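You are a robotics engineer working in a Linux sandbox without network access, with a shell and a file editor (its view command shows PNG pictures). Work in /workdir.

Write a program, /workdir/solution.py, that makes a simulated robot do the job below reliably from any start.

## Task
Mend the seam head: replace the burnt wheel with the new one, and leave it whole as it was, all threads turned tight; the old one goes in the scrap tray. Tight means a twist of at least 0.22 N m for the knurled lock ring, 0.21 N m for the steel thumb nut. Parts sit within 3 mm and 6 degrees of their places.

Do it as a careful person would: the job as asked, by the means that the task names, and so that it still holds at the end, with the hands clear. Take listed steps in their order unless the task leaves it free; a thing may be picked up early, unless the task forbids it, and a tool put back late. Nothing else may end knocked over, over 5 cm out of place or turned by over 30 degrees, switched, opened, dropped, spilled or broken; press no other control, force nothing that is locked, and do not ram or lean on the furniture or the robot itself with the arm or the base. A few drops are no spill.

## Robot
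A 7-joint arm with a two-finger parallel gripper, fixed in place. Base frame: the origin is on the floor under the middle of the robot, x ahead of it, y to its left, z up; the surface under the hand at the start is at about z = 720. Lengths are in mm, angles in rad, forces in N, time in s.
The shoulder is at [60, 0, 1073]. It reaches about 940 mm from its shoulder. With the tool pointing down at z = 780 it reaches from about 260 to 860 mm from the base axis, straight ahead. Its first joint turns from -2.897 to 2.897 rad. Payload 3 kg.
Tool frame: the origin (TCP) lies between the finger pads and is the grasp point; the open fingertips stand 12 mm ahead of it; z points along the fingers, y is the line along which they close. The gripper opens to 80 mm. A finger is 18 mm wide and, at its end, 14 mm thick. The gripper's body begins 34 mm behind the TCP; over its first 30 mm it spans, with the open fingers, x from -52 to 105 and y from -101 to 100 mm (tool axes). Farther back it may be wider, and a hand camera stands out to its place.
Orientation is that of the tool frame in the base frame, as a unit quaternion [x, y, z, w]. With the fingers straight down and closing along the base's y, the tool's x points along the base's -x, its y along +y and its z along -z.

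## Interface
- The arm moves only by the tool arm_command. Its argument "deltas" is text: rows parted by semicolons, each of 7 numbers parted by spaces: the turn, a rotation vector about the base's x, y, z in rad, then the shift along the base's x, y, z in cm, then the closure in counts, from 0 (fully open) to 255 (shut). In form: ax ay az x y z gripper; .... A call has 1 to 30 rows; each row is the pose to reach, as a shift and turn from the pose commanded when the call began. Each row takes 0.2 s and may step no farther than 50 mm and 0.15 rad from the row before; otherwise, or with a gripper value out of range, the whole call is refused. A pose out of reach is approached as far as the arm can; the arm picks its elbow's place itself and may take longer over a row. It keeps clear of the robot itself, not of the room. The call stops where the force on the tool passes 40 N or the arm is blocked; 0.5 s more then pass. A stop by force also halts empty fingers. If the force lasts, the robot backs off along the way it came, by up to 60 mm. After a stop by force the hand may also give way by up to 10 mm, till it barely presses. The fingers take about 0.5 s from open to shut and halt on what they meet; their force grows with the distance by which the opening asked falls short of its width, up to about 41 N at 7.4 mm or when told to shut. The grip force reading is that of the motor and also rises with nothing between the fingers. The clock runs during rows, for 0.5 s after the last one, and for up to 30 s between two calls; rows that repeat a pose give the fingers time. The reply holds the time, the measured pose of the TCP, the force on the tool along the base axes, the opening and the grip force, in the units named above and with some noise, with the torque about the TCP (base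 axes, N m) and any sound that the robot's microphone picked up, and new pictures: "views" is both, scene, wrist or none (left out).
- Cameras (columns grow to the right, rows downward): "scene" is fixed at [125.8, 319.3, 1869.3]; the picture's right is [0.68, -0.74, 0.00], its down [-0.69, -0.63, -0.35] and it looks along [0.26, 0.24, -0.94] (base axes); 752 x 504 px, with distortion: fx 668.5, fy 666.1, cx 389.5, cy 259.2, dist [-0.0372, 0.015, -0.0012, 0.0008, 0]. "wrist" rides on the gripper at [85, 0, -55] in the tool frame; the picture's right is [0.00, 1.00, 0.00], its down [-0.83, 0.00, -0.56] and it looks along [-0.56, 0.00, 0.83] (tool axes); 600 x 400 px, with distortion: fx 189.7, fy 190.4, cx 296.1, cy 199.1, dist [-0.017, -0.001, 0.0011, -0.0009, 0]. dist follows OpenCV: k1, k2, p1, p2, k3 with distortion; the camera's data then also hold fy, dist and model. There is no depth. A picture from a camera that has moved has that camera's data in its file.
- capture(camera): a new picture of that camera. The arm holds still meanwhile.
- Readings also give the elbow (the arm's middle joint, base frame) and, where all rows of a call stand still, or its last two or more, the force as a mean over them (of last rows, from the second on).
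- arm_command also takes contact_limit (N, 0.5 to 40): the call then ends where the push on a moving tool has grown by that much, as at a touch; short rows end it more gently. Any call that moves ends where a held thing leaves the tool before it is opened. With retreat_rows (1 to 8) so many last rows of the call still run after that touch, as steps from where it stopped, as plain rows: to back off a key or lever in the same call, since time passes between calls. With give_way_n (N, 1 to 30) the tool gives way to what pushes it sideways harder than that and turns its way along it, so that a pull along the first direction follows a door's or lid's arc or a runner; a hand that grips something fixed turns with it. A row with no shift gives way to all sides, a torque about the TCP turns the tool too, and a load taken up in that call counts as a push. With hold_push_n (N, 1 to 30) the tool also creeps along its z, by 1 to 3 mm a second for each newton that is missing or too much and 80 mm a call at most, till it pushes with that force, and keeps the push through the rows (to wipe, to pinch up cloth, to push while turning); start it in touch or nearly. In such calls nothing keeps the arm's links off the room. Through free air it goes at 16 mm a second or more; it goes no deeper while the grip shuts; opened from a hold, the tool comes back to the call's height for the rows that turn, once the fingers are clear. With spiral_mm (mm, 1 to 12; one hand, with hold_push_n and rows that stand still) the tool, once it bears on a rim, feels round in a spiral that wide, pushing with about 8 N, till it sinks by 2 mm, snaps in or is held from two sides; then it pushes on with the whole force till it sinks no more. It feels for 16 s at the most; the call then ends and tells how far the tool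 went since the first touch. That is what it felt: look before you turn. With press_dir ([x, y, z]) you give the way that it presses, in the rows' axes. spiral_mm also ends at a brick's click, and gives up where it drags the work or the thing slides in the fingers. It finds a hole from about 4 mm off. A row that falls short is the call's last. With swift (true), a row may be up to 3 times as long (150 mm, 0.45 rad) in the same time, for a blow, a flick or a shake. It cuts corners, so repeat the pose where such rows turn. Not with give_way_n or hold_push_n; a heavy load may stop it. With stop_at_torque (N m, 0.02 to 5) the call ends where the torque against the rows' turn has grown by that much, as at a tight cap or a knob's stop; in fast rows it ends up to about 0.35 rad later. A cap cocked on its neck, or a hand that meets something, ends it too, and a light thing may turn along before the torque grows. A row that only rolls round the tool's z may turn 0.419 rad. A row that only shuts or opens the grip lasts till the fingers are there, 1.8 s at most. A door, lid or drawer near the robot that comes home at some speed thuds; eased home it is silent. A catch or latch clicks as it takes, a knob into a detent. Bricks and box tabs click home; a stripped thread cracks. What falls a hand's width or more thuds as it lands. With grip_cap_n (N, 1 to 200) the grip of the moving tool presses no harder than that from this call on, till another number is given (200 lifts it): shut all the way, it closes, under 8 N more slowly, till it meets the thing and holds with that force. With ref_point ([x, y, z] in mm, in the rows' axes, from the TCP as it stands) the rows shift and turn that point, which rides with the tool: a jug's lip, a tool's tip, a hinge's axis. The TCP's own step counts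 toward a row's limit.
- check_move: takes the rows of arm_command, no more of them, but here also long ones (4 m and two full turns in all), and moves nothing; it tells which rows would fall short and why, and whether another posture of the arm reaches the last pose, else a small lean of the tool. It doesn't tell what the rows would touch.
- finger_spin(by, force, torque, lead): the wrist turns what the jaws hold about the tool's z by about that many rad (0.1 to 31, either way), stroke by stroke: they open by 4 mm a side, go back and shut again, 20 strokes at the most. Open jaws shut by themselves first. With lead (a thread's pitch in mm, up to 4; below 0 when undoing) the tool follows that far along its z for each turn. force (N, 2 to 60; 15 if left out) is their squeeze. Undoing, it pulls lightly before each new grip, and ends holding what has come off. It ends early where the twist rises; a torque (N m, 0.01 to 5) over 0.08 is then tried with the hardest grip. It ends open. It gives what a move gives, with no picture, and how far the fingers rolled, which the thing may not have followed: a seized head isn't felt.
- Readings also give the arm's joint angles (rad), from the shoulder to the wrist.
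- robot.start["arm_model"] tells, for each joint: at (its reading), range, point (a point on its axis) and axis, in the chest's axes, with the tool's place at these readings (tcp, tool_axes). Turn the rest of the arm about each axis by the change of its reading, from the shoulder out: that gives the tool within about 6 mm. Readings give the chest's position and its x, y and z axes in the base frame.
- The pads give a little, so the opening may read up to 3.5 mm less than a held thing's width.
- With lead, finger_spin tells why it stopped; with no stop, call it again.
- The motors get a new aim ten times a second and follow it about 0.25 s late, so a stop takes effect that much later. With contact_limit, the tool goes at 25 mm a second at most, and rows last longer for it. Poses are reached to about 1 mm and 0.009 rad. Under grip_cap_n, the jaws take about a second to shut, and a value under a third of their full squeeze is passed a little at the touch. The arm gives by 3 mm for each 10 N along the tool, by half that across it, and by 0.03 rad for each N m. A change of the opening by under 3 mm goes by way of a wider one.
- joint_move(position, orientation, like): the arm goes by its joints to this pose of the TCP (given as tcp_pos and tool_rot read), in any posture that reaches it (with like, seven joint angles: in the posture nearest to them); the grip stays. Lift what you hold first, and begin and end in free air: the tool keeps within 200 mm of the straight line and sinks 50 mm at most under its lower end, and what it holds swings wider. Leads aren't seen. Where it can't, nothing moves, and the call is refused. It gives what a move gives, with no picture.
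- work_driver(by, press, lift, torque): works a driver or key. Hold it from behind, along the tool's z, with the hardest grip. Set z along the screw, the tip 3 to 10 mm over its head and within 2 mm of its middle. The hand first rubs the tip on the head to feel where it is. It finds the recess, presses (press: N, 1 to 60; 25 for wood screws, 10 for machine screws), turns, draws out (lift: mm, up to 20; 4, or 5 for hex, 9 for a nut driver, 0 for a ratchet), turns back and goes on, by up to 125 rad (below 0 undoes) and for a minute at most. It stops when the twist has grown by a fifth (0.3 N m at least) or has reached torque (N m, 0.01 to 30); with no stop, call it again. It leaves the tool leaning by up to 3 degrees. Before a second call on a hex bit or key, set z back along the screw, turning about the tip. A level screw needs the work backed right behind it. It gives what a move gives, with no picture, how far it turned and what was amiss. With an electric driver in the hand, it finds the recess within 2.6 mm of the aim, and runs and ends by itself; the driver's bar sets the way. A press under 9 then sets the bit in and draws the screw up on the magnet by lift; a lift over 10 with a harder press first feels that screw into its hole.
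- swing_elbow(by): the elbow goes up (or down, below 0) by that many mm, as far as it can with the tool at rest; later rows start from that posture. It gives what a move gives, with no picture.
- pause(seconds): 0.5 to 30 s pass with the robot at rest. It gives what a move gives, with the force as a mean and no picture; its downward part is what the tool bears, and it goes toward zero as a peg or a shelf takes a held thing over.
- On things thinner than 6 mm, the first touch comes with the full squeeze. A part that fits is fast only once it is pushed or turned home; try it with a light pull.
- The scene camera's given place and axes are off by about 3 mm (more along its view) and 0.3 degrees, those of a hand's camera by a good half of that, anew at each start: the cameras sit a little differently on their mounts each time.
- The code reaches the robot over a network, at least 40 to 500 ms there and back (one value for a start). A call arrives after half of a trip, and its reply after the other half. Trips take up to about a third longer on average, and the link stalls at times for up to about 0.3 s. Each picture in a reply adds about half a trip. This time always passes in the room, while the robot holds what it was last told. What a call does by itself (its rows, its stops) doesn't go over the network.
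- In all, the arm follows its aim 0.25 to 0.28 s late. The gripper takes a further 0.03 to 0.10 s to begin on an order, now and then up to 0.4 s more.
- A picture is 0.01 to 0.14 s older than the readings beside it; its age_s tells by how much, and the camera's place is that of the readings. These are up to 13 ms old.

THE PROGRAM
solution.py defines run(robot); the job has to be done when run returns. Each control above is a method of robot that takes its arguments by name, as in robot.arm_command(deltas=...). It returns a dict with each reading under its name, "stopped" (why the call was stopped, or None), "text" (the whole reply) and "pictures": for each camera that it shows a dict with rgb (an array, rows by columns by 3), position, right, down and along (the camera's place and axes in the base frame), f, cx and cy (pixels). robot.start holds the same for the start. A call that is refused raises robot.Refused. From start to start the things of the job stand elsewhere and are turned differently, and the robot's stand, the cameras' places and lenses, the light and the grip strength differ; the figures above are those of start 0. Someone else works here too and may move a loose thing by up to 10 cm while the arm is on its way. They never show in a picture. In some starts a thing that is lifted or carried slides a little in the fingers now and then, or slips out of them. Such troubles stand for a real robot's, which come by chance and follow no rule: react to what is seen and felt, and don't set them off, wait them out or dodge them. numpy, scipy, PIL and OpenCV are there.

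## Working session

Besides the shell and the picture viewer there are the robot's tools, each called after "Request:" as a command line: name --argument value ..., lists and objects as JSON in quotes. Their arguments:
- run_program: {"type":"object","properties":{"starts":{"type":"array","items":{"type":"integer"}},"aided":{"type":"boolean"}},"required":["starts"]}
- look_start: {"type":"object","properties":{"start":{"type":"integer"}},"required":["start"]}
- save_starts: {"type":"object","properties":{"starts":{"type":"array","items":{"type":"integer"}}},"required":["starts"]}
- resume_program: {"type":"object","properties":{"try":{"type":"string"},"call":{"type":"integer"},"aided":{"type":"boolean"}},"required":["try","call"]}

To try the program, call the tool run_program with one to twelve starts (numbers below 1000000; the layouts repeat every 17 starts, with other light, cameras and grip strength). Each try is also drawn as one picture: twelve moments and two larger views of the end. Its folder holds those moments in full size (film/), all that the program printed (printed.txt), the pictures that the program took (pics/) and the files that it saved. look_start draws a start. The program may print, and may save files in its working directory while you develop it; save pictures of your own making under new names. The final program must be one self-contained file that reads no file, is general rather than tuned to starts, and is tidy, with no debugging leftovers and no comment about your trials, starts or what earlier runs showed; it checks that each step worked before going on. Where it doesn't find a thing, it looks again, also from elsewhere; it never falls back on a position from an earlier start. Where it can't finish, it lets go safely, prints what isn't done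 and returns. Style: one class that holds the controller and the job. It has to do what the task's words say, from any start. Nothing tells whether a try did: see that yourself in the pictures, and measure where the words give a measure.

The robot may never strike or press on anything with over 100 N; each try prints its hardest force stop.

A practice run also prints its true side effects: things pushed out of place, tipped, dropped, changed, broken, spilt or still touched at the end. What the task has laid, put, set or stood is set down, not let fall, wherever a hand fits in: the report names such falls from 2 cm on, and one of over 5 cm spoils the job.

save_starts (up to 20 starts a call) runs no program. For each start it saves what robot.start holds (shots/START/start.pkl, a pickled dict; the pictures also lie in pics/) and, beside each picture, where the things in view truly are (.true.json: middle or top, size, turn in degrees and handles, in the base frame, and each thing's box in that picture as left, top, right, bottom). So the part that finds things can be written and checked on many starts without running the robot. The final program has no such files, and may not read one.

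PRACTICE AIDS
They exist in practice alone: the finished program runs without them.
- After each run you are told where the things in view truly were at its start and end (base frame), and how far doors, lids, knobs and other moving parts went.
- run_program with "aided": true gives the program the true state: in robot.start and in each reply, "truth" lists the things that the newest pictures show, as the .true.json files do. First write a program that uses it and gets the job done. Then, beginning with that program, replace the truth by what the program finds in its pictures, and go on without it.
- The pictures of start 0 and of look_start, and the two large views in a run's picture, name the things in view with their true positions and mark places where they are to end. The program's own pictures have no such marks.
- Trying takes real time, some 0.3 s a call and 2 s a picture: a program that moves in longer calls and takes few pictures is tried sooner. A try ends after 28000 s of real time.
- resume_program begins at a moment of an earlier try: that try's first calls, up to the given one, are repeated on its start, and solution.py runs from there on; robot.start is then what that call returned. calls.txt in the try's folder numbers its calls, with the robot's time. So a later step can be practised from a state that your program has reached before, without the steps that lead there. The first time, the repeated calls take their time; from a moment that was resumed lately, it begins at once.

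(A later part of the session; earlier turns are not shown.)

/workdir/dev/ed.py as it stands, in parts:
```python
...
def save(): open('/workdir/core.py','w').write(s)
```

```bash
cd /workdir && sed -n 330,800p solution.py
```

```text
    def aloft(self, stance):
        return stance + max(self.head[2] + CLEAR - stance[2], 0) * RISE

    def route(self, goal):
        """Stances that lead over everything to above the goal, such that the goal is then in reach.

        The wrist has most room to lean outward if it leans sideways first, and a twisted shoulder
        eases while the tool is upright.
        """
        def ways_up(stance):
            sideways = np.array([*stance[:3], self.bearing(stance) + 90 * DEG, stance[4]])
            return [[upright(stance)]] + [[sideways, upright(sideways)]] * int(stance[4] > 0.1)

        start, end = self.aloft(self.aim), self.aloft(goal)
        routes = [[*up, *down[::-1], end] for down in ways_up(end)[::-1] for up in ways_up(start)]
        if min(start[4], end[4]) > 0.1:
            routes.insert(len(routes) if abs(self.now['joint angles'][2]) > 1.3 else 0, [end])
        return next((stances for stances in routes if self.in_reach(start, *stances, goal)), None)

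    def tool_at(self, angles):
        """The tool's position and orientation at some joint angles."""
        arm = self.robot.start['arm_model']
        place, turn = np.array(arm['tcp']), Rotation.from_matrix(np.transpose(arm['tool_axes']))
        for at, point, axis, angle in list(zip(arm['at'], arm['point'], arm['axis'], angles))[::-1]:
            joint = Rotation.from_rotvec(np.multiply(axis, angle - at))
            place, turn = joint.apply(place - point) + point, joint * turn
        return place + self.now['chest position'], turn

    def move_joints(self, place, turn, angles):
        """Goes by the joints to a pose high up, in the posture nearest to some angles; tells whether it could."""
        if place[2] < self.head[2] + CLEAR + 50:
            return False
        try:
            self.now = self.robot.joint_move(position=place.tolist(), orientation=turn.as_quat().tolist(),
                                             like=angles.tolist())
        except self.robot.Refused:
            return False
        self.read_tool(self.parking_yaw())
        self.sync()
        return True

    def unwind(self):
        """Brings a twisted arm back to a plain posture, bit by bit if need be; tells whether it was twisted."""
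        if np.abs(self.now['joint angles'])[[2, 4]].max() < 0.4:
            return False
        plain = np.array([*placed([-150, 0, CLEAR + 150], self.head), self.parking_yaw(), 0])
        posture = np.array([self.bearing(plain), 0, 0, 2.1, 0, 1.1, -1.5])
        self.rise()
        self.move(np.append(plain[:3], self.aim[3:]))
        for _ in range(2 * TRIES):
            nearer = 0.9 * np.array(self.now['joint angles']) + 0.1 * posture
            if self.move_joints(plain[:3], attitude(plain), posture):
                break
            self.move_joints(*self.tool_at(nearer), nearer)
        return True

    def best_in_reach(self, options):
        """Of pairs of merit and stance, the best stance that the arm can get to."""
        ranked = sorted(options, key=lambda option: -option[0])[:30]

        def first():
            return next((stance for _, stance in ranked if self.route(stance)), None)

        found = first()
        return first() if found is None and ranked and self.unwind() else found

    def raise_elbow(self):
        """Brings the elbow back up where it has sunk far out to one side."""
        elbow = np.array(self.now['elbow'])
        aside = norm(elbow[:2] - self.shoulder) * np.sin(self.bearing(elbow) - self.bearing(self.tool))
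        if abs(aside) > 200 and abs(self.aim[4]) < 0.1:
            self.now = self.robot.swing_elbow(by=250)
            self.read_tool(self.aim[3])
            self.sync()

    def rise(self):
        goal = self.aloft(self.aim)
        if goal[2] > self.aim[2] + 3 and not any(self.move(goal, stride=25) for _ in range(3)):
            raise RuntimeError('the hand is stuck')

    def safe_height(self, stance):
        """The height from which upward the hand and its load are well clear of everything."""
        load = edges_of(self.held, self.held_pose())[:, 0]
        load[:, 2] = self.held_pose()[2]
        heights = self.head[2] + np.arange(CLEAR, LOW - 1, -10)
        room = self.hand_clearance(self.held, stance, np.outer(heights - stance[2], RISE[:3]),
                                   self.tool_rot.inv().apply(load - self.tool[:3]))
        return heights[np.cumprod(room[1:] > 18).sum()]

    def skim(self, hover, goal):
        """Carries the held part gently to above the goal, no higher than need be; tells whether the arm could."""
        stances = np.array([self.aim] + [stance for stance, _ in self.path(self.aim, hover, 0, 16, 0.08)])
        stances[:, 2] = ndimage.maximum_filter1d([self.safe_height(stance) for stance in stances], 5)
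        legs = zip([self.aim, *stances], [*stances, hover])
        return (self.in_reach(*stances[::4], goal)
                and self.follow([row for start, end in legs for row in self.path(start, end, self.gap, 25)]))

    def fly(self, hover, goal):
        """Goes over everything to above the goal."""
        self.rise()
        self.raise_elbow()
        stances = self.route(goal) or self.unwind() and self.route(goal)
        if not stances:
            raise InterruptedError('a place was out of reach')
        if hover[2] >= stances[-1][2]:
            stances.pop()
        for stance in [*stances, hover]:
            if np.abs(stance - self.aim).max() > 0.01 and not self.move(stance):
                raise InterruptedError('the arm was stopped on its way')

    def travel(self, goal, above=0):
        """Goes to so far above the goal, and comes again if the arm arrives too twisted to go on down."""
        hover = goal + above * RISE
        if not (self.held and self.skim(hover, goal)):
            self.fly(hover, goal)
        if goal[4] > 0.1 and not self.in_reach(goal) and self.unwind():
            self.fly(hover, goal)

    def lower(self, goal, stride=4, guided=False):
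        """Comes down by feel; tells whether it got there. A touch counts once it is felt twice.

        Guided, the hand goes along with what pushes it aside.
        """
        limit = 5
        for touches in range(20):
            height = self.tool[2]
            if self.move(goal, stride=stride, contact_limit=limit):
                if self.tool[2] < goal[2] + 2.7:
                    return True
                self.move(self.tool)
            if touches and height - self.tool[2] < 0.6:
                break
            stride = 2
            if guided:
                goal = np.append(self.tool[:2] + 0.1 * np.array(self.now['contact_force'][:2]), goal[2:])
                limit = 8 if self.tool[2] > goal[2] + 8 else 5
        return False

    # ---- seeing ----

    def look(self, camera='wrist'):
        return self.prepare(self.robot.capture(camera=camera)['pictures'][camera], camera)

    def prepare(self, picture, camera):
        """Adds to a picture the mask of what the hand leaves in view."""
        picture = dict(picture, wrist=camera == 'wrist', rgb=np.ascontiguousarray(picture['rgb'], np.uint8))
        picture['clear'] = np.pad(np.ones(np.array(picture['rgb'].shape[:2]) - 6, np.uint8), 3)
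        if picture['wrist']:
            inner = self.now['gripper_width'] / 2 - 1
            for side in (-1, 1):
                tip = lattice([-10, 10], side * np.array([inner, inner + 16]), [13, -10])
                root = lattice([-11, 11], side * np.array([inner + 4, inner + 28]), [-25, -40])
                self.blot(picture, self.tool_rot.apply(np.reshape([tip, root], (-1, 3))) + self.tool[:3])
            brim = self.project(picture, self.tool_rot.apply([18, 0, 2 - PALM]) + self.tool[:3])
            picture['clear'][int(brim[1]):] = 0
        return picture

    def blot(self, picture, points):
        cv2.fillConvexPoly(picture['clear'], cv2.convexHull(self.project(picture, points).astype(np.int32)), 0)

    def project(self, picture, points, mount=None):
        local = (points - np.array(picture['position'])) @ np.array([picture[k] for k in ('right', 'down', 'along')]).T
        if picture['wrist']:
            mount = self.mount if mount is None else mount
            local = (local - mount[:3]) @ Rotation.from_rotvec(mount[3:]).as_matrix()
        depth = np.maximum(local[..., 2], norm(local[..., :2], axis=-1) / 2.5 + 1e-6)
        x, y = local[..., 0] / depth, local[..., 1] / depth
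        k1, k2, p1, p2, k3 = picture.get('dist', np.zeros(5))
        r2 = x * x + y * y
        gain = 1 + r2 * (k1 + r2 * (k2 + r2 * k3))
        column = picture['f'] * (x * gain + 2 * p1 * x * y + p2 * (r2 + 2 * x * x)) + picture['cx']
        row = picture.get('fy', picture['f']) * (y * gain + 2 * p2 * x * y + p1 * (r2 + 2 * y * y)) + picture['cy']
        return np.stack([column, row], -1)

    def plan_view(self, picture, centre, reach, step):
        """The picture laid on a level plane: the plane's points, their colours and which are seen."""
        ticks = np.arange(-reach, reach + step / 2, step)
        points = lattice(ticks, ticks, [0])[:, :, 0] + centre[:3]
        pixels = self.project(picture, points).astype(np.float32)
        return points, cv2.remap(picture['rgb'], pixels, None, cv2.INTER_LINEAR), in_view(picture, pixels)

    def match_round(self, picture, thing, near, reach):
        """Rates the places round about by the thing's two rims and its colour between them."""
        step = 1.0 if reach < 200 else 1.5
        (outer, *_), (inner, *_) = thing.rims
        ticks = np.arange(-int(outer / step) - 2, int(outer / step) + 3) * step
        offsets = ticks[:, None] + 1j * ticks
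        distance, doubled = np.abs(offsets), 2 * np.angle(offsets)
        score = 0
        for (radius, z, _), share in zip(thing.rims[::-1], (0.3, 0.7)):
            points, view, seen = self.plan_view(picture, near[:3] + [0, 0, z], reach + outer, step)
            edges = grain(view)
            band = np.clip(1 - np.abs(distance - radius) / step, 0, 1)
            score += share * (local_mean(edges.real, seen, band, np.cos(doubled))
                              + local_mean(edges.imag, seen, band, np.sin(doubled)))
        paint = local_mean(coloured(view, thing.colour), seen, (distance > inner + 1) & (distance < outer - 1))
        return points, score * np.clip(2 * paint, 0, 1), np.full(score.shape, near[3])

    def match_block(self, picture, thing, near, reach):
        """Rates the places round about by how well the thing's colour fills its top and no more."""
        step = 3
        size = norm(thing.half) + 15
        points, view, seen = self.plan_view(picture, near[:3] + [0, 0, thing.height], reach + size, step)
        paint = coloured(view, thing.colour)
        ticks = np.arange(-int(size / step), int(size / step) + 1) * step
        yaws = near[3] + np.arange(-90, 90, 3) * DEG
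        scores = []
        for yaw in yaws:
            outside = block_distance(lattice(ticks, ticks, [0])[:, :, 0], np.array([0, 0, 0, yaw]), thing.half, 0, 99)
            scores.append(local_mean(paint, seen, (outside < 0) & (outside > -20))
                          - 0.6 * local_mean(paint, seen, (outside > 0) & (outside < 12)))
        return points, np.max(scores, 0), yaws[np.argmax(scores, 0)]

    def spot(self, picture, thing, near, reach):
        """The likeliest pose of a thing within reach of a pose, and its score (up to 1)."""
        match = self.match_round if thing.radius else self.match_block
        points, scores, yaws = match(picture, thing, near, reach)
        allowed = norm(points[..., :2] - near[:2], axis=-1) <= reach
        for other in self.loose_things(but=thing):
            if 'tray' not in (thing.kind, other.kind) and near[2] < other.pose[2] + 6:
                allowed &= block_distance(points, other.pose, other.half, 10, 99) > 0
        best = np.unravel_index(np.argmax(scores * allowed), scores.shape)
        pose = np.array([*points[best][:2], near[2], yaws[best]])
        return pose, scores[best] * allowed[best]

    def fit_edges(self, pictures, model, guess, spread, reaches, start=None):
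        """Fits values such that model(values), an outline and a camera mount, meets the pictures' edges.

        Also gives the share of the outline in view that then lies on an edge.
        """
        values = guess if start is None else start
        for reach in reaches:
            found, count = [], 0
            for picture in pictures:
                pixels = self.project(picture, *model(values))
                normals = (pixels[:, 1] - pixels[:, 0])[:, ::-1] * [-1, 1]
                normals /= norm(normals, axis=1, keepdims=True) + 1e-9
                edges, weights = nearest_edges(picture['rgb'], pixels[:, 0], normals, reach)
                seen = in_view(picture, pixels)[:, 0]
                found.append((picture, edges, normals, weights * seen))
                count += seen.sum()
            weights = np.concatenate([entry[3] for entry in found])

            def misses(trial):
                outline, mount = model(trial)
                return np.concatenate([((self.project(picture, outline[:, 0], mount) - edges) * normals).sum(1)
                                       for picture, edges, normals, _ in found])

            def costs(trial):
                scaled = misses(trial) / max(0.3, reach / 5)
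                return np.append(0.5 * weights * np.sign(scaled) * np.sqrt(np.log1p(scaled ** 2)),
                                 (trial - guess) / spread)

            values = least_squares(costs, values, x_scale=spread, max_nfev=12).x
        return values, ((np.abs(misses(values)) < 1) & (weights > 0.1)).sum() / max(count, 1)

    def locate(self, picture, thing, near, reach):
        """Finds a resting thing in a picture and notes its pose; tells whether it was there."""
        pose, score = self.spot(picture, thing, near, reach)
        if score < (0.6 if thing.radius else 0.5):
            return False

        def fit(yaw):
            return self.fit_edges([picture], lambda v: (edges_of(thing, v), None), np.append(pose[:3], yaw),
                                  np.array([3, 3, 0.01, 0.3 if thing.frames else 1e-4]), (4, 2.5, 1.5))

        turns = np.arange(0, 90, 22.5) * DEG if thing is self.wheel else [0]
        thing.pose, _ = max((fit(pose[3] + turn) for turn in turns), key=score_of)
        return True

    def match_lying(self, pictures, part, near):
        """The score, waist and axis of the best fit of a round part that lies near a place, maybe on other things.

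        A wheel on its back is too wide for the fingers and isn't looked for.
        """
        grains = [grain(picture['rgb']) * picture['clear'] for picture in pictures]
        prop = max([height for *shape, height in self.blocks(part)
                    if height < 30 and block_distance(near[:3], *shape, height) < part.radius], default=0)

        def rate(axis, middle, shifts):
            scores = 0
            for picture, edges in zip(pictures, grains):
                pixels = self.project(picture, middle + contour(part, axis, picture['position'] - middle))
                normals = np.exp(-2j * np.angle((pixels[:, 1] - pixels[:, 0]) @ [1, -1j]))
                moves = self.project(picture, middle + shifts) - self.project(picture, middle)
                columns, rows = np.rint(pixels[:, :1] + moves).astype(int).T
                found = edges[rows.clip(0, edges.shape[0] - 1), columns.clip(0, edges.shape[1] - 1)]
                scores = scores + (found @ normals).real / len(normals) / len(pictures)
            afloat = (middle + shifts)[:, 2] - near[2] - resting_height(part, tilt_of(axis))
            scores *= (afloat > -2.5) & (afloat < max(prop + 3, 8))
            return scores.max(), middle + shifts[scores.argmax()], axis

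        def refine(match):
            for step in (1, 1, 0.5, 0.5):
                _, middle, axis = match
                shifts = step * lattice(*[[-2, -1, 0, 1, 2]] * 3).reshape(-1, 3)
                axes = axis + 0.08 * step * np.vstack([np.zeros(3), np.eye(3), -np.eye(3)])
                match = max((rate(trial / norm(trial), middle, shifts) for trial in axes), key=lambda m: m[0])
            return match

        ticks = np.arange(-15, 16, 1.5)
        spread = lattice(ticks, ticks, np.arange(-0.5, max(prop + 2, 6), 2)).reshape(-1, 3)
        matches = []
        steepest = 90 if part.reversible else 120 if part.kind == 'wheel' else 180
        for tilt in np.arange(0, steepest + 1, 11.25) * DEG:
            for turn in np.linspace(0, 2 * np.pi, int(30 * np.sin(tilt)) + 1, endpoint=False):
                axis = Rotation.from_euler('ZY', [turn, tilt]).apply([0, 0, 1])
                matches.append(rate(axis, near[:3] + [0, 0, resting_height(part, tilt)], spread))
        matches.sort(key=lambda m: -m[0])
        score, waist, axis = max(map(refine, matches[:12]), key=lambda m: m[0])
        paint = []
        for picture in pictures:
            outside = dict(picture, clear=np.ones_like(picture['clear']))
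            self.blot(outside, waist + contour(part, axis, picture['position'] - waist)[:, 0])
            inside = outside['clear'] == 0
            paint.append(coloured(picture['rgb'], part.colour)[inside].sum() / max(inside.sum(), 1))
        return score * min(4 * np.mean(paint), 1), waist, axis

    def lookouts(self, near):
        """Pictures of the table from one place after another."""
        facing = self.bearing(near)
        for forward, left, turn in ((-40, 0, 0), (-120, 0, 90), (-80, 180, 0), (-80, -180, 0), (-200, 0, 0)):
            place = placed([forward, left, 0], np.array([*near[:2], self.head[2] + CLEAR + 70, facing]))
            out = place[:2] - self.shoulder
            place[:2] = self.shoulder + out * np.clip(norm(out), 340, 700) / norm(out)
            try:
                self.travel(np.array([*place, self.bearing(place) + turn * DEG, 0]))
            except InterruptedError:
                continue
            yield self.past_load(self.look())
            yield self.look('scene')

    def without(self, picture, blocks):
        """The picture without what some upright blocks hide."""
        picture = dict(picture, clear=picture['clear'].copy())
        for pose, half, radius, height in blocks:
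            self.blot(picture, block_corners(pose, half, radius + 2, height))
        return picture

    def past_load(self, picture):
        part = self.held
        return self.without(picture, [(self.held_pose(), part.half, part.radius, part.height)] if part else [])

    def search(self, thing):
        """Looks for a thing that isn't where it was."""
        near = self.head if thing.pose is None else np.array([*thing.pose[:2], self.head[2], thing.pose[3]])
        if not any(self.locate(picture, thing, near, 450) for picture in self.lookouts(near)):
            raise RuntimeError(f'the {thing.name} was not found')

    def see_grip(self, picture):
        """Measures how the held part sits in the fingers; tells whether it was seen to sit fairly straight."""
        part, closing = self.held, self.tool_rot.apply([0, 1, 0])
        middle = np.array([0, 0, part.height / 2])

        def model(values):
            edges = edges_of(part, np.append(-middle, values[3]))
            return edges @ Rotation.from_rotvec(values[4] * closing).as_matrix().T + values[:3] + middle, None

        def fit(pose):
            guess = np.append(pose, self.tool[4] - self.grip.lean)
            return max((self.fit_edges([picture], model, guess, np.array([3, 3, 3, 0.05, play]), (7, 5, 3, 1.5))
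                        for play in (0.015, 0.1)), key=score_of)

        values, share = fit(self.held_pose())
        if share < 0.7 and part.radius:
            found = [self.spot(picture, part, self.held_pose() - [0, 0, sunk, 0], 8) for sunk in (0, 3, 6, 9)]
            values, share = max((values, share), fit(max(found, key=score_of)[0]), key=score_of)
        if share < 0.66 or abs(values[4]) > 10 * DEG:
            return False
        self.note_grip(values[:4], values[4] if part is self.bridge and abs(values[4]) > 0.01 else 0)
        self.grip.offset[1] /= 2
        return True

    # ---- the work place ----

    def find_bridge(self):
        """A first pose of the head, from the yellow of its bridge."""
        def sight(picture, near, reach):
            pose, score = self.spot(picture, self.bridge, near + [0, 0, self.bridge.seat, 0], reach)
            facing = self.bearing(pose)
            if score > 0.4:
                self.head = np.array([*pose[:2], near[2], facing + fold(pose[3] - facing, np.pi)])
            return score > 0.4

        facing = self.bearing(self.tool)
        ahead = self.head = np.append(placed([550, 0, 0], np.array([*self.shoulder, 720, facing])), facing)
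        if not sight(self.prepare(self.robot.start['pictures']['scene'], 'scene'), ahead, 650):
            if not any(sight(picture, ahead, 650) for picture in self.lookouts(ahead)):
                raise RuntimeError('the seam head was not found')
        for picture in self.lookouts(self.head):
            if picture['wrist'] and sight(picture, self.head, 150):
                return picture
        raise RuntimeError('the seam head was not found')

    def measure_head(self):
        """Fits the head's pose and the hand camera's mount to pictures from all sides."""
        outline = np.concatenate(
            [rectangle(15, 100, 159), rectangle(*PLATE), circle(6.7, 159)]
            + [circle(radius, 177, side) for radius in (14.9, 4.4) for side in (-POST, POST)]
            + [circle(4.7, 17.6, y, x) for x, y, _ in BOLTS])
        pictures = [self.find_bridge()]
        over = np.append(self.head, 0) + (CLEAR + 10) * RISE
        self.travel(over)
        for turn in (-75, 0, 90, 180):
            stance = over + turn * DEG * TURN
            self.roll(stance, OPEN, then=[(stance, OPEN)] * 2)
            pictures.append(self.look())
        stance = np.array([*placed([-40, 0, CLEAR], self.head), stance[3], 25 * DEG])
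        self.follow(self.path(self.aim, stance, OPEN) + [(stance, OPEN)] * 2)
        pictures.append(self.look())
        spread = np.array([15, 15, 15, 0.1, 2, 2, 3, 0.004, 0.004, 0.003])
        guesses = [np.array([*placed([ahead, aside, 0], self.head), self.head[3], *self.mount])
                   for ahead, aside in ((5, 0), (-2, 0), (12, 0), (5, 8), (5, -8))]
        values, share = max((self.fit_edges(pictures, lambda v: (placed(outline, v), v[4:]), guess, spread,
                                            (10, 8, 5, 3, 2, 1.5)) for guess in guesses), key=score_of)
        if share < 0.5:
            raise RuntimeError('the seam head does not look as it should')
        self.head, self.mount = values[:4], values[4:]
        return pictures

    def survey(self):
        self.jaws(OPEN)
        pictures = self.measure_head() + [self.look('scene')]
        for part in (*self.stack, self.burnt):
            part.pose, part.on_pin = self.seat(part), True
        for thing in (self.wheel, self.tray):
            if not any(self.locate(picture, thing, self.head, 450) for picture in pictures):
                self.search(thing)
        self.map_room(pictures + [self.prepare(self.robot.start['pictures']['scene'], 'scene')])

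    def bare_table(self, picture, centre, step):
        """A level plane's points, which of them show the bare table, and which are seen at all."""
        points, view, seen = self.plan_view(picture, centre, MAP_REACH, step)
        logs = np.log(cv2.GaussianBlur(view.astype(np.float32), (0, 0), 0.7) + 4)
        tint = logs - logs.mean(2, keepdims=True)
        near = seen & (norm(points - centre[:3], axis=2) < 320)
        if self.table_tint is None:
            front = norm(points[..., :2] - self.shoulder, axis=2) < norm(centre[:2] - self.shoulder)
            self.table_tint = np.median(tint[near & front], 0)
        alike = near & (tint @ self.table_tint > 0.6 * self.table_tint @ self.table_tint)
        usual = np.median(tint[alike], 0) if alike.any() else self.table_tint
        return points, seen & (norm(tint - usual, axis=2) < 0.35 * norm(self.table_tint)), seen

    def map_room(self, pictures):
        """Maps how far each place is from ground that is neither bare table nor a known thing."""
        points, bare, _ = zip(*[self.bare_table(picture, self.head, CELL) for picture in pictures])
        unknown = ~ndimage.binary_opening(np.any(bare, 0)) & (self.known_distance(points[0]) > 12)
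        unknown = ndimage.binary_opening(unknown, iterations=2)
        self.room = CELL * (ndimage.distance_transform_edt(~unknown) - ndimage.distance_transform_edt(unknown))

    def mark_blocked(self, place):
        ticks = np.arange(len(self.room)) * CELL - MAP_REACH
        self.room = np.minimum(self.room, norm(lattice(ticks, ticks) + self.head[:2] - place[:2], axis=2))

    def room_at(self, points):
        cells = np.moveaxis(points[..., :2] - self.head[:2] + MAP_REACH, -1, 0) / CELL
        return ndimage.map_coordinates(self.room, cells, order=1, mode='nearest')

    def seat(self, part):
        return np.append(placed([0, part.side, part.seat], self.head), self.head[3])

    def known_things(self, but=None):
        return [thing for thing in self.things
                if not (thing.pose is None or thing.astray or thing is but or thing is self.held)]

    def loose_things(self, but):
        return [thing for thing in self.known_things(but) if not thing.on_pin]

    def blocks(self, but):
        """The head's plate, boss, spindle and posts, and the things, as upright blocks."""
        blocks = [(self.head, PLATE[:2], 0, 18), (self.head, (0, 0), 38, 60), (self.head, (0, 0), 13, 162)]
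```

```bash
cd /workdir && python -c "
from PIL import Image
P='runs/041_start93/pics/'
ims=[Image.open(P+n+'.png').convert('RGB') for n in ['019_scene','075_scene','071_wrist','074_wrist']]
W=Image.new('RGB',(1504,1008))
for k,i in enumerate(ims): W.paste(i.resize((752,504)),(752*(k%2),504*(k//2)))
W.save('dev/s93.png')
"; sed -n 800,1349p solution.py
```

```text
        blocks = [(self.head, PLATE[:2], 0, 18), (self.head, (0, 0), 38, 60), (self.head, (0, 0), 13, 162)]
        blocks += [(np.append(placed([0, side, 0], self.head), 0), (0, 0), 9, 172) for side in (-POST, POST)]
        return blocks + [block_of(thing) for thing in self.known_things(but)]

    def plate_corners(self):
        """Blocks over the plate's corners, each of which looks much like a nut with its bolt."""
        return [(np.append(place, 0), (0, 0), 12, 18) for place in placed(BOLTS, self.head)]

    def known_distance(self, points, but=None):
        return np.min([block_distance(points, *block) for block in self.blocks(but)], 0)

    def clearance(self, points, but):
        """Distance of points from all but one thing. What is unknown is taken to rise steeply."""
        unknown = self.room_at(points) + 0.4 * (points[..., 2] - self.head[2])
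        return np.minimum(self.known_distance(points, but), unknown)

    def hand_clearance(self, part, stance, shifts=np.zeros(3), load=np.zeros((0, 3))):
        """The room round the hand, and round the forearm's end: a ball that bulges to the robot's left."""
        points = attitude(stance).apply(np.vstack([hand_points(part.gap), load])) + stance[:3]
        wrist = attitude(stance).apply([0, 0, -190]) + stance[:3]
        ball = placed([-60, 50, 0], np.append(wrist, self.bearing(self.head)))
        return np.minimum(self.clearance(points + shifts[..., None, :], part).min(-1),
                          self.known_distance(ball + shifts, part) - 90)

    # ---- taking and putting ----

    def grasp_stance(self, part, yaw, lean):
        """A leaning finger meets the part with its lower corner, which lies a little ahead of the TCP."""
        place = placed([2 * lean / LEAN, 0, part.hold], np.append(part.pose[:3], yaw))
        if part.on_pin:
            place[2] = max(place[2], part.lowest + 1 + min(0.6 * (part.pose - self.seat(part))[2], 2.2))
        return np.array([*place, yaw, lean])

    def choose_grasp(self, part, deliver):
        """The grasp in reach with the most room, of those that serve for what is to be done with the part."""
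        to_fit = deliver == self.fit
        liked = LEAN / 2 * (deliver == self.scrap)
        middle = self.bearing(part.pose) + 45 * DEG
        options = []
        for lean in [part.lean] if to_fit or not part.radius else [0, LEAN / 2, LEAN]:
            for turn in np.arange(0, 2 * np.pi - 0.01, 15 * DEG if part.radius and not to_fit else part.step):
                yaw = middle + fold(part.pose[3] + part.roll + turn - middle)
                stance = self.grasp_stance(part, yaw, lean)
                room = self.hand_clearance(part, stance)
                if abs(yaw - middle) < 145 * DEG and room > (8 if to_fit else -10):
                    options.append((self.grasp_merit(part, yaw, room) - 8 * abs(lean - liked), stance))
        return self.best_in_reach(options)

    def grasp_merit(self, part, yaw, room):
        failures = sum(abs(yaw - tried) < 20 * DEG for tried in part.tried_yaws)
        return min(room, 20) - 2 * abs(yaw - self.parking_yaw()) - 10 * failures

    def parking_yaw(self):
        return self.head[3] + 90 * DEG

    def note_grip(self, pose, tilt=0.0):
        self.grip = SimpleNamespace(offset=self.tool_rot.inv().apply(pose[:3] - self.tool[:3]),
                                    turn=self.tool[3] - pose[3], lean=self.tool[4] - tilt)

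    def held_pose(self):
        return np.append(self.tool[:3] + self.tool_rot.apply(self.grip.offset), self.tool[3] - self.grip.turn)

    def carrying_stance(self, place, yaw):
        """The stance near a yaw that stands the held part on a place, square to that yaw."""
        stance = np.array([*place[:3], yaw + fold(self.grip.turn - self.held.roll, self.held.step), self.grip.lean])
        stance[:3] -= attitude(stance).apply(self.grip.offset)
        return stance

    def grips(self, part):
        return part.width[0] < self.now['gripper_width'] < part.width[1]

    def close_on(self, part, stance):
        """Comes down round a part and shuts the fingers on it; tells whether they hold it."""
        self.jaws(part.gap)
        if not self.lower(stance):
            if self.tool[2] > stance[2] + 4:
                raise InterruptedError(f'the hand met something on its way down to the {part.name}')
            self.move(self.aim + 0.8 * RISE)
        self.jaws(0)
        return self.grips(part)

    def feel_spindle(self, ring, stance):
        """Finds the height at which the palm meets the spindle; the fingers then barely reach the ring."""
        expected = self.head[2] + ring.pin - PALM
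        stance = stance + (expected - stance[2]) * RISE
        if not self.lower(stance + 4 * RISE) or self.lower(stance - 7 * RISE, stride=1):
            raise InterruptedError('the tip of the spindle was not where it should be')
        ring.lowest = self.tool[2]
        self.move(self.aim + 3 * RISE)

    @staticmethod
    def lose(part, why):
        """Breaks off, and has the part looked for before the next attempt."""
        part.astray = True
        raise InterruptedError(f'the {part.name} {why}')

    def lift(self, part):
        """Lifts the gripped part off the table, or off its pin by feel."""
        self.note_grip(part.pose)
        self.grip.offset[1] = 0
        self.held, part.tried_yaws = part, []
        goal = self.aim + (self.head[2] + part.pin + 5 - part.pose[2] if part.on_pin else 10) * RISE
        if not any(self.move(goal, stride=5, contact_limit=20) for _ in range(4)):
            self.held = None
            self.lose(part, 'did not come up')
        part.on_pin = False

    def take_off(self, part):
        """Takes a part off its pin."""
        stance = self.grasp_stance(part, self.stroke(part)[0] if part.thread else self.head[3] + part.roll, part.lean)
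        self.jaws(part.gap)
        self.travel(stance, above=self.head[2] + max(part.pin, part.seat + part.height) + 28 - stance[2])
        if part.kind == 'ring':
            self.feel_spindle(part, stance)
        if part.thread:
            self.unscrew(part)
        elif not self.close_on(part, stance):
            self.lose(part, 'was not between the fingers')
        self.lift(part)

    def pick_up(self, part, deliver):
        """Takes a part from the table, after a last look at it from just above."""
        for _ in range(TRIES):
            stance = wanted = self.choose_grasp(part, deliver)
            if wanted is None:
                stance = self.choose_grasp(part, self.park)
            if stance is None:
                raise RuntimeError(f'there is no way to grasp the {part.name}')
            self.jaws(OPEN)
            self.travel(stance, above=50)
            before = part.pose
            if not self.locate(self.look(), part, before, 130):
                self.lose(part, 'is not where it was')
            turn = fold(part.pose[3] - before[3], part.step)
            if norm((part.pose - before)[:2]) < 6 and abs(turn) < 10 * DEG:
                break
        else:
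            self.lose(part, 'does not keep still')
        part.tried_yaws.append(stance[3])
        if not self.close_on(part, self.grasp_stance(part, stance[3] + turn, stance[4])):
            self.lose(part, 'was not between the fingers')
        self.lift(part)
        if wanted is None:
            raise InterruptedError(f'the {part.name} needs another grasp')

    def set_down(self, part, stance, level):
        """Lowers the held part until it rests at a level, and lets go."""
        self.travel(stance, above=35)
        if self.lower(stance + 5 * RISE, stride=5) and self.lower(stance - 10 * RISE, stride=2):
            raise InterruptedError(f'nothing bore the {part.name}')
        if self.tool[2] > stance[2] + 5.5:
            self.mark_blocked(self.held_pose())
            raise InterruptedError(f'something lies under the {part.name}')
        part.pose, self.held = self.held_pose(), None
        part.pose[2] = level
        self.jaws(part.gap)
        self.rise()

    def parking_stance(self, part):
        """The stance that stands the held part on a free spot, from which it can be taken to be fitted."""
        spots = placed(lattice(np.arange(-340, -80, 20), np.arange(-340, 341, 20), [0]).reshape(-1, 3), self.head)
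        spots = spots[norm(spots[:, :2] - self.shoulder, axis=1) > 350]
        putting = self.carrying_stance(np.zeros(3), self.parking_yaw())
        taking = np.array([0, 0, part.hold, self.parking_yaw(), part.lean])
        footprint = edges_of(part, np.array([0, 0, 0, putting[3] - self.grip.turn]))[:, 0] * [1, 1, 0]
        room = np.min([self.clearance(footprint + spots[:, None], part).min(1) - 15,
                       self.hand_clearance(part, putting, spots), self.hand_clearance(part, taking, spots)], 0)
        merit = np.minimum(room, 28) - 0.03 * norm(spots - self.head[:3], axis=1)
        stance = self.best_in_reach(zip(merit[room > 0], putting + np.pad(spots[room > 0], ((0, 0), (0, 2)))))
        if stance is None:
            raise RuntimeError(f'there is no room to put the {part.name} down')
        return stance

    def park(self, part):
        """Stands the held part on the table, after a look at it and at what lies about."""
        self.travel(self.parking_stance(part), above=55)
        picture = self.look()
        if not part.astray:
            self.see_grip(picture)
        picture = self.past_load(picture)
        for thing in self.loose_things(but=part):
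            shown = in_view(picture, self.project(picture, edges_of(thing, thing.pose))).mean()
            if norm((thing.pose - self.tool[:4])[:2]) < 250 and (thing.radius or shown > 0.85):
                self.locate(picture, thing, thing.pose, 120)
        self.set_down(part, self.parking_stance(part), self.head[2])

    def tray_stance(self):
        """The stance that stands the held part in the tray. Leaning outward, the hand reaches farthest."""
        facing = self.bearing(self.tray.pose)
        options = []
        for short in (0, 10):
            floor = placed([-short, 0, TRAY_FLOOR], np.append(self.tray.pose[:3], facing))
            for yaw in facing + np.arange(75, 181, 15) * DEG:
                stance = np.array([*floor, yaw, self.grip.lean])
                stance[:3] -= attitude(stance).apply(self.grip.offset)
                room = self.hand_clearance(self.tray, stance)
                options.append((self.grasp_merit(self.tray, yaw, room / 3) - short, stance))
        stance = self.best_in_reach(options)
        if stance is None:
            raise InterruptedError('the scrap tray was out of reach')
        return stance

    def scrap(self, part):
        """Lays the held part in the tray, looking at the tray before and after."""
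        for _ in range(TRIES):
            before = self.tray.pose
            lookout = self.tray_stance()
            lookout[:3] = placed([110, 0, 80], lookout)
            lookout[2] = max(lookout[2], self.safe_height(lookout))
            self.travel(lookout)
            picture = self.look()
            self.see_grip(picture)
            if not self.locate(self.past_load(picture), self.tray, before, 150):
                self.search(self.tray)
            if norm((self.tray.pose - before)[:2]) < 8:
                break
        stance = self.tray_stance()
        self.tray.tried_yaws.append(stance[3])
        self.set_down(part, stance, self.head[2] + TRAY_FLOOR)
        if not self.locate(self.look(), self.tray, self.tray.pose, 150):
            self.search(self.tray)
        if block_distance(part.pose[:3], self.tray.pose, self.tray.half, 0, 99) > 15 - part.radius:
            raise InterruptedError(f'the {part.name} is not in the tray')

    # ---- parts that went astray ----

    def find_on_pin(self, part):
        """Looks whether a part is on its pin, and notes how high. The dark ring shows by hiding the washer."""
        seat = self.seat(part)
        self.travel(np.array([*seat[:2], self.head[2] + CLEAR, self.head[3], 0]))
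        picture = self.look()
        heights = np.unique(np.linspace(0, SHANK if part.kind == 'wheel' else part.thread, 5))
        scores = [self.spot(picture, part, seat + [0, 0, height, 0], 2.5)[1] for height in heights]
        needed = self.spot(picture, self.washer, self.seat(self.washer), 2.5)[1] if part.kind == 'ring' else 0.45
        part.on_pin = max(scores) > needed
        if part.on_pin:
            part.pose = seat + [0, 0, heights[np.argmax(scores)], 0]
        return part.on_pin

    def likely_places(self, wrist, scene, part):
        """Where a round part may lie, the likeliest first.

        That is where it seems to stand, or where both pictures show a patch on the bare table.
        """
        def workable(places):
            return (self.room_at(places) > 5) & (norm(places[..., :2] - self.shoulder, axis=-1) < REACH)

        near = np.array([*part.pose[:2], self.head[2], part.pose[3]])
        blocks = self.blocks(part)
        wrist, scene = self.without(wrist, blocks[1:] + self.plate_corners()), self.without(scene, blocks)
        found = [self.spot(wrist, part, near, 450), self.spot(wrist, part, self.head + [0, 0, PLATE[2], 0], 120),
                 self.spot(scene, part, near, 450)]
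        beyond = norm(lattice(*[np.arange(-75, 76, 3)] * 2), axis=2) - part.radius
        disc, around = beyond < -3, abs(beyond - 22) < 8
        (_, *from_afar), (points, bare, seen) = (
            self.bare_table(self.without(picture, blocks), near + [0, 0, 14, 0], 3) for picture in (scene, wrist))
        cover = np.minimum(local_mean(~bare, seen, disc), 1 - ndimage.minimum_filter(local_mean(*from_afar, disc), 7))
        scores = ndimage.gaussian_filter(cover - 1.3 * local_mean(~bare, seen, around), 2)
        scores *= workable(points) * (1 - norm(points[..., :2] - near[:2], axis=2) / 1500)
        for _ in range(3):
            best = np.unravel_index(scores.argmax(), scores.shape)
            found.append((np.append(points[best][:2], near[2:]), scores[best] + 0.2))
            scores[norm(points - points[best], axis=2) < 40] = 0
        return [place for place, score in sorted(found, key=score_of, reverse=True)
                if score > 0.4 and workable(place[None])]

    def close_views(self, part, place):
        """Two pictures of a place from as low as there is room, without the known things that lie about."""
        pictures, clutter = [], [*map(block_of, self.loose_things(but=part)), *self.plate_corners()]
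        for turn in (0, 90 * DEG):
            ground = np.array([*place[:3], self.bearing(place) + turn, 0])
            stances = ground + np.outer(np.arange(LOW, CLEAR + 60, 30), RISE)
            free = [stance for stance in stances if self.hand_clearance(part, stance) > 25]
            with suppress(InterruptedError):
                if free:
                    self.travel(free[0])
                    pictures.append(self.without(self.look(), clutter))
        return pictures

    def inspect(self, part, place):
        """The pose, waist and axis that a close look at a place gives for a round part, and their score."""
        pictures = self.close_views(part, place)
        if not pictures:
            return None, 0
        score, waist, axis = self.match_lying(pictures, part, place)
        level = waist[2] - resting_height(part, tilt_of(axis))
        pose = np.array([*waist[:2], level if level > place[2] + 6 else place[2], place[3]])
        if part.reversible and axis[2] < 0:
            axis = -axis
        standing = np.mean([self.spot(picture, part, pose, 6)[1] for picture in pictures])
        if axis[2] > 0.7 and standing > 0.7:
            axis, score = RISE[:3], standing
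        return (pose, waist, axis), score

    def find_lying(self, part):
        """The pose, waist and axis of a round part that may have fallen. A poor match counts if none is better."""
        views, visited = self.lookouts(part.pose), []
        for wrist, scene in zip(views, views):
            for place in self.likely_places(wrist, scene, part)[:3]:
                if all(norm(place[:3] - other[:3]) > 10 for other, _ in visited):
                    found, score = self.inspect(part, place)
                    if score > 0.57:
                        return found
                    visited.append((place, score))
        found, score = self.inspect(part, max(visited, key=score_of)[0]) if visited else (None, 0)
        if score < 0.42:
            raise RuntimeError(f'the {part.name} was not found')
        return found

    def take_tipped(self, part, waist, axis):
        """Takes a tipped part across its axis, so that leaning the hand sets it upright, or nearer to that."""
        tilt, middle = tilt_of(axis), self.bearing(waist) + 45 * DEG

        def righted(stance):
            """The lean that does most for the part, and the tilt that is left then."""
            ideal = stance[4] - np.arctan2(axis[:2] @ [np.cos(stance[3]), np.sin(stance[3])], axis[2])
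            lean = np.clip(ideal, LEANS[0], LEANS[-1])
            return lean, abs(ideal - lean)

        options = []
        for turn in np.arange(0, 360, 20) * DEG:
            askew = abs(np.sin(tilt) * np.sin(turn))
            for lean in LEANS if askew < 0.4 else []:
                stance = np.array([*waist, middle + fold(np.arctan2(axis[1], axis[0]) + turn - middle), lean])
                stance[:3] -= attitude(stance).apply([0, 0, 6])
                stance[2] = max(stance[2], part.pose[2] + 1.5 + 12 * np.cos(lean) + 9 * abs(np.sin(lean)))
                room = self.hand_clearance(part, stance)
                if room > -5:
                    awry = righted(stance)[1] + askew
                    options.append((self.grasp_merit(part, stance[3], room) - 40 * awry, stance))
        stance = self.best_in_reach(options)
        if stance is None:
            raise RuntimeError(f'there is no way to grasp the fallen {part.name}')
        self.travel(stance, above=45)
        part.tried_yaws.append(stance[3])
        if not self.close_on(part, stance):
            self.lose(part, 'was not between the fingers')
        lean, left = righted(stance)
        foot = attitude(stance) * attitude(np.append(stance[:4], lean)).inv()
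        foot = waist - foot.apply([0, 0, max(resting_height(part, left), 11)])
        self.note_grip(np.append(foot, stance[3] - part.roll), tilt=stance[4] - lean)
        self.held, part.tried_yaws = part, []

    def recover(self, part):
        """Finds a part that went astray: on its pin, standing, or tipped over, in which case it is taken up."""
        self.rise()
        self.jaws(OPEN)
        if self.find_on_pin(part):
            part.astray = False
        elif part is self.bridge:
            self.search(part)
            part.astray = False
        else:
            part.pose, waist, axis = self.find_lying(part)
            part.astray = tilt_of(axis) > 12 * DEG
            if part.astray:
                self.take_tipped(part, waist, axis)

    # ---- fitting ----

    def fit(self, part):
        """Puts the held part over its pin and down on its seat, and turns a thread tight."""
        seat = self.seat(part)
        rest = seat + [0, 0, part.thread, 0]
        depth = part.pin - part.seat - part.thread
        self.travel(self.carrying_stance(rest, seat[3] + part.roll), above=depth + 20)
        if not self.see_grip(self.look()) and not part.doubted:
            part.doubted = True
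            self.lose(part, 'does not seem to sit straight in the fingers')
        goal = self.carrying_stance(rest, seat[3] + part.roll)
        self.move(goal + (depth + 8) * RISE, stride=4)
        for _ in range(4):
            self.lower(goal - 4 * RISE, stride=3, guided=True)
            height = self.tool[2]
            if 2.5 < height - goal[2] < 12 and self.see_grip(self.look()):
                goal[2] = self.carrying_stance(rest, seat[3] + part.roll)[2]
            if height < goal[2] + 2.5:
                break
            self.send([(self.aim, 0)], hold_push_n=4 if part is self.bridge else 8, spiral_mm=3, press_dir=[0, 0, -1])
            if self.tool[2] > height - 1.5:
                raise InterruptedError(f'the {part.name} did not go over its pin')
            goal[:2] = self.tool[:2]
        if abs(self.tool[2] - goal[2]) > 3.5 or norm((self.held_pose() - rest)[:2]) > 4:
            raise InterruptedError(f'the {part.name} did not come to its seat')
        part.pose, part.on_pin, self.held = rest, True, None
        if part.thread:
            self.screw(part)
        self.jaws(part.gap)
        self.rise()

    def stroke(self, part):
        """The yaws between which a knurled part is turned, both square to its flats."""
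        if part.kind == 'ring':
            return self.head[3] + np.array([22.5, 157.5]) * DEG
        facing = self.bearing(part.pose)
        return facing + fold(self.head[3] - facing, part.step) + np.array([-67.5, 157.5]) * DEG

    def pinch(self, part, yaw):
        stance = self.grasp_stance(part, yaw, 0)
        if not any(self.close_on(part, stance - deeper * RISE) for deeper in (0, 0.3, 0.6, 1, 2)):
            self.lose(part, 'was not between the fingers')

    def regrip(self, part, toward):
        """Lets go, turns back by whole flats and takes the part again."""
        yaw = toward + fold(self.tool[3] - toward, part.step)
        if abs(yaw - self.tool[3]) > abs(toward - self.tool[3]) + 5 * DEG:
            yaw += np.sign(self.tool[3] - toward) * part.step
        stance = self.grasp_stance(part, yaw, 0)
        if stance[2] < part.lowest + 3:
            self.roll(stance + 2.5 * RISE, part.gap)
        elif self.roll(stance, part.gap, then=[(stance, part.gap), (stance, 0)]) and self.grips(part):
            return
        self.pinch(part, yaw)

    def wind(self, part, yaw, press=0.0, swing=ROLL, **options):
        """Turns the gripped part about its own axis to a yaw of the tool, following its thread."""
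        start, seat = self.tool, self.seat(part)[2]
        centre, before = complex(*part.pose[:2]), complex(*start[:2])

        def lead(turn):
            return np.clip(part.pose[2] + part.pitch * turn / (2 * np.pi), seat, seat + part.thread) - part.pose[2]

        rows = []
        for to in np.linspace(self.aim[3], yaw, int(abs(yaw - self.aim[3]) / swing) + 2):
            place = centre + (before - centre) * np.exp(1j * (to - start[3]))
            rows.append((np.array([place.real, place.imag, start[2] + lead(to - start[3]) - press, to, 0]), 0))
        whole = self.follow(rows, **options)
        turn = self.tool[3] - start[3]
        if whole and abs(turn) > 2:
            felt = (complex(*self.tool[:2]) - before * np.exp(1j * turn)) / (1 - np.exp(1j * turn))
            centre = 0.5 * centre + 0.4 * felt + 0.1 * complex(*self.seat(part)[:2])
        part.pose = np.array([centre.real, centre.imag, part.pose[2] + lead(turn), part.pose[3]])
        if abs(complex(*self.tool[:2]) - centre) > 6:
            raise InterruptedError(f'the hand was pushed off the {part.name}')
        return whole

    def comes_off(self, part):
        """Tries the gripped part with light pulls, for as long as it follows them; lets go if it holds."""
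        start, height = self.tool, -np.inf
        while self.tool[2] > height + 0.6 and self.grips(part):
            height = self.tool[2]
            if height > start[2] + 3.5:
                part.pose[2] = self.seat(part)[2] + part.thread + height - start[2]
                return True
            self.move(self.aim + (height + 7 - self.aim[2]) * RISE, stride=1.5, contact_limit=7)
        self.lower(start)
        self.jaws(part.gap)
        return False

    def unscrew(self, part):
        """Turns the part until it comes off. Fingers that barely reach the ring are kept from riding up."""
        first, last = self.stroke(part)
        seat = self.seat(part)[2]
        loose = part.pose[2] > seat + part.thread / 3
        self.pinch(part, first)
        if loose:
            if self.comes_off(part):
                return
            self.pinch(part, first)
        for _ in range(int((part.thread / part.pitch + 5) * 2 * np.pi / (last - first))):
            shallow = self.tool[2] - part.lowest - (part.pose[2] - seat) / 2 if part.kind == 'ring' else 0
            self.wind(part, last, press=np.clip(shallow, 0, 2))
            if (loose or part.pose[2] > seat + part.thread - 0.01) and self.comes_off(part):
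                return
            self.regrip(part, first)
        raise RuntimeError(f'the {part.name} does not come off')

    def screw(self, part):
        """Runs the part down its thread, then tightens it in small steps by the twist that is felt.

        A twist doesn't count while the palm rubs on the spindle.
        """
        first, last = self.stroke(part)
        needed = part.thread / part.pitch * 2 * np.pi
        turned = twist = firm = 0.0
        careful = snug_steps = 0
        self.regrip(part, last)
        while turned < needed + 6 * np.pi and firm < TIGHT and snug_steps < 30:
            start = self.aim[3]
            if careful or twist > 0.12:
                self.wind(part, start - (0.04 if twist < 0.25 else 0.025))
                careful = max(careful - 1, 0)
            elif not self.wind(part, first, press=0.8 if turned < 2 * np.pi else 0.0, stop_at_torque=0.15,
                               swing=ROLL if turned + start - first < needed - np.pi else ROLL / 2):
                careful = 3
            turned += max(start - self.aim[3], 0.01)
            before, twist = twist, self.now['torque'][2]
            rubs = self.tool[2] < part.lowest + 0.25
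            if not rubs:
                firm = max(firm, min(before, twist), twist - 0.12)
            snug_steps += firm > SNUG
            if firm < TIGHT and (self.aim[3] < first + 0.02 or rubs and twist > 0.12 or not self.grips(part)):
                self.regrip(part, last)
                careful = max(careful, 3 * (twist > 0.12))
        if firm < SNUG:
            raise InterruptedError(f'the {part.name} did not turn tight')
        if turned < needed - 3 * np.pi:
            raise InterruptedError(f'the {part.name} jammed before it was down')

    # ---- the job ----

    def carry(self, part, deliver):
        """Takes a part from where it is and delivers it. After a mishap it is put down or found, and taken anew."""
        for _ in range(3 * TRIES):
            try:
                if self.held and (part.astray or deliver != self.park):
                    self.park(part)
                if part.astray:
                    self.recover(part)
                    continue
                if part.on_pin:
                    self.take_off(part)
                elif not self.held:
                    self.pick_up(part, deliver)
                deliver(part)
                return
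            except InterruptedError as mishap:
                print(f'Trying again: {mishap}.')
                if not self.held:
                    self.jaws(max(self.gap, part.gap))
        raise RuntimeError(f'the {part.name} could not be put in its place')

    def withdraw(self):
        """Puts down what is held, on the spot if need be, and lifts the open hand clear."""
        with suppress(*self.troubles):
            if self.held:
                self.park(self.held)
        with suppress(*self.troubles):
            if self.held:
                self.lower(self.aim + (self.head[2] - self.aim[2]) * RISE)
            self.held = None
            self.jaws(min(self.now['gripper_width'] + 12, OPEN))
            self.rise()
            self.move(self.aim + 60 * RISE)

    def run(self):
        try:
            self.survey()
            while self.steps:
                self.carry(*self.steps[0][:2])
                self.steps.pop(0)
            print('The seam head is mended.')
        except self.troubles as trouble:
            print(f'Stopped: {trouble}.')
            print('Not done:', ', '.join(f'{verb} the {part.name}' for part, _, verb in self.steps))
        self.withdraw()


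def run(robot):
    SeamHeadRepair(robot).run()
```

View /workdir/dev/s93.png

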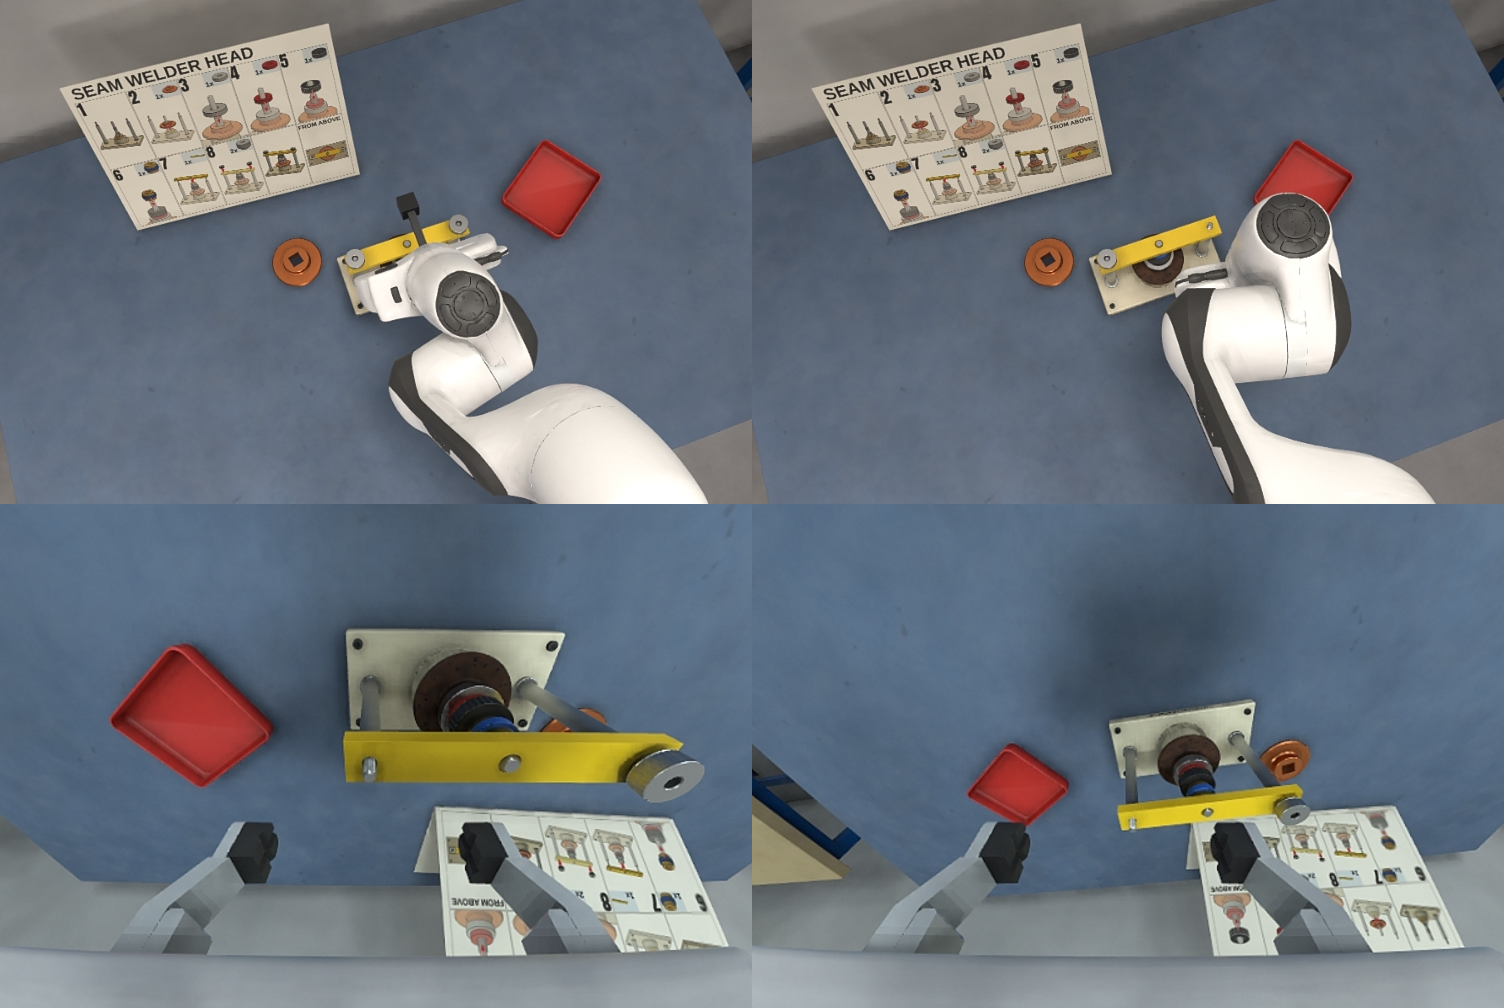

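```bash
cd /workdir && for s in 91 94; do echo start $s; python - <<EOF
L=[l.split() for l in open('runs/041_start$s/calls.txt')]
prev=0; out=[]
for l in L:
    t=float(l[1]); 
    if int(l[0])>385 and int(l[0])<470: out.append(f"{l[0]}{ {'arm_command':'a','check_move':'k','capture':'P'}.get(l[3],l[3])}{t-prev:.1f}")
    prev=t
print(' '.join(out))
EOF
done
```

```text
start 91
386a2.3 387a4.8 388a2.3 389a4.6 390a2.4 391a4.4 392a2.4 393a4.4 394a2.4 395a3.8 396a2.5 397a3.7 398a2.4 399a4.3 400a2.4 401a4.3 402a2.4 403a4.0 404a2.6 405a4.3 406a2.4 407a2.8 408a1.0 409a1.7 410a2.4 411a2.8 412a1.0 413a1.7 414a2.4 415a2.8 416a1.0 417a1.7 418a2.5 419a2.9 420a1.0 421a1.7 422a3.6 423a2.7 424a1.0 425a1.8 426a3.6 427a1.2 428a1.3 429a1.1 430a1.2 431a1.2 432a1.2 433a1.2 434a1.6 435k0.3 436a1.2 437k0.3 438a2.6 439a1.6 440P0.3 441a1.4 442a3.5 443a1.2 444a1.2 445k0.4 446a5.4 447P0.3 448a1.7 449a3.2 450a3.4 451a1.3 452a1.2 453a1.6 454k0.3 455a1.2 456k0.3 457a2.1 458a1.6 459P0.3 460a1.8 461a3.5 462a1.7 463a1.2 464k0.4 465a6.0 466P0.2 467a2.0 468a3.5 469a1.4
start 94
386a4.6 387a2.2 388a4.5 389a2.2 390a4.1 391a2.2 392a4.0 393a2.2 394a3.4 395a2.2 396a4.1 397a2.2 398a4.4 399a2.1 400a3.6 401a2.2 402a4.5 403a2.1 404a4.1 405a2.2 406a3.0 407a0.8 408a1.5 409a2.1 410a3.0 411a0.8 412a1.5 413a2.1 414a3.0 415a0.8 416a1.5 417a2.2 418a2.5 419a0.8 420a1.5 421a3.4 422a2.5 423a0.8 424a1.5 425a3.3 426a1.0 427a1.0 428a1.0 429a0.9 430a1.0 431a1.0 432a1.4 433k0.1 434a0.9 435k0.1 436a2.4 437a1.3 438P0.1 439a1.2 440a3.1 441a1.0 442a1.0 443k0.2 444a5.3 445P0.0 446a1.3 447a4.3 448a1.3 449a1.2 450a1.4 451k0.1 452a0.9 453k0.1 454a2.5 455a2.2 456P0.0 457a1.6 458a3.2 459a1.0 460a0.9 461k0.3 462a6.1 463P0.1 464a1.6 465a3.4 466a1.3 467a0.9 468a1.2 469k0.1
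```

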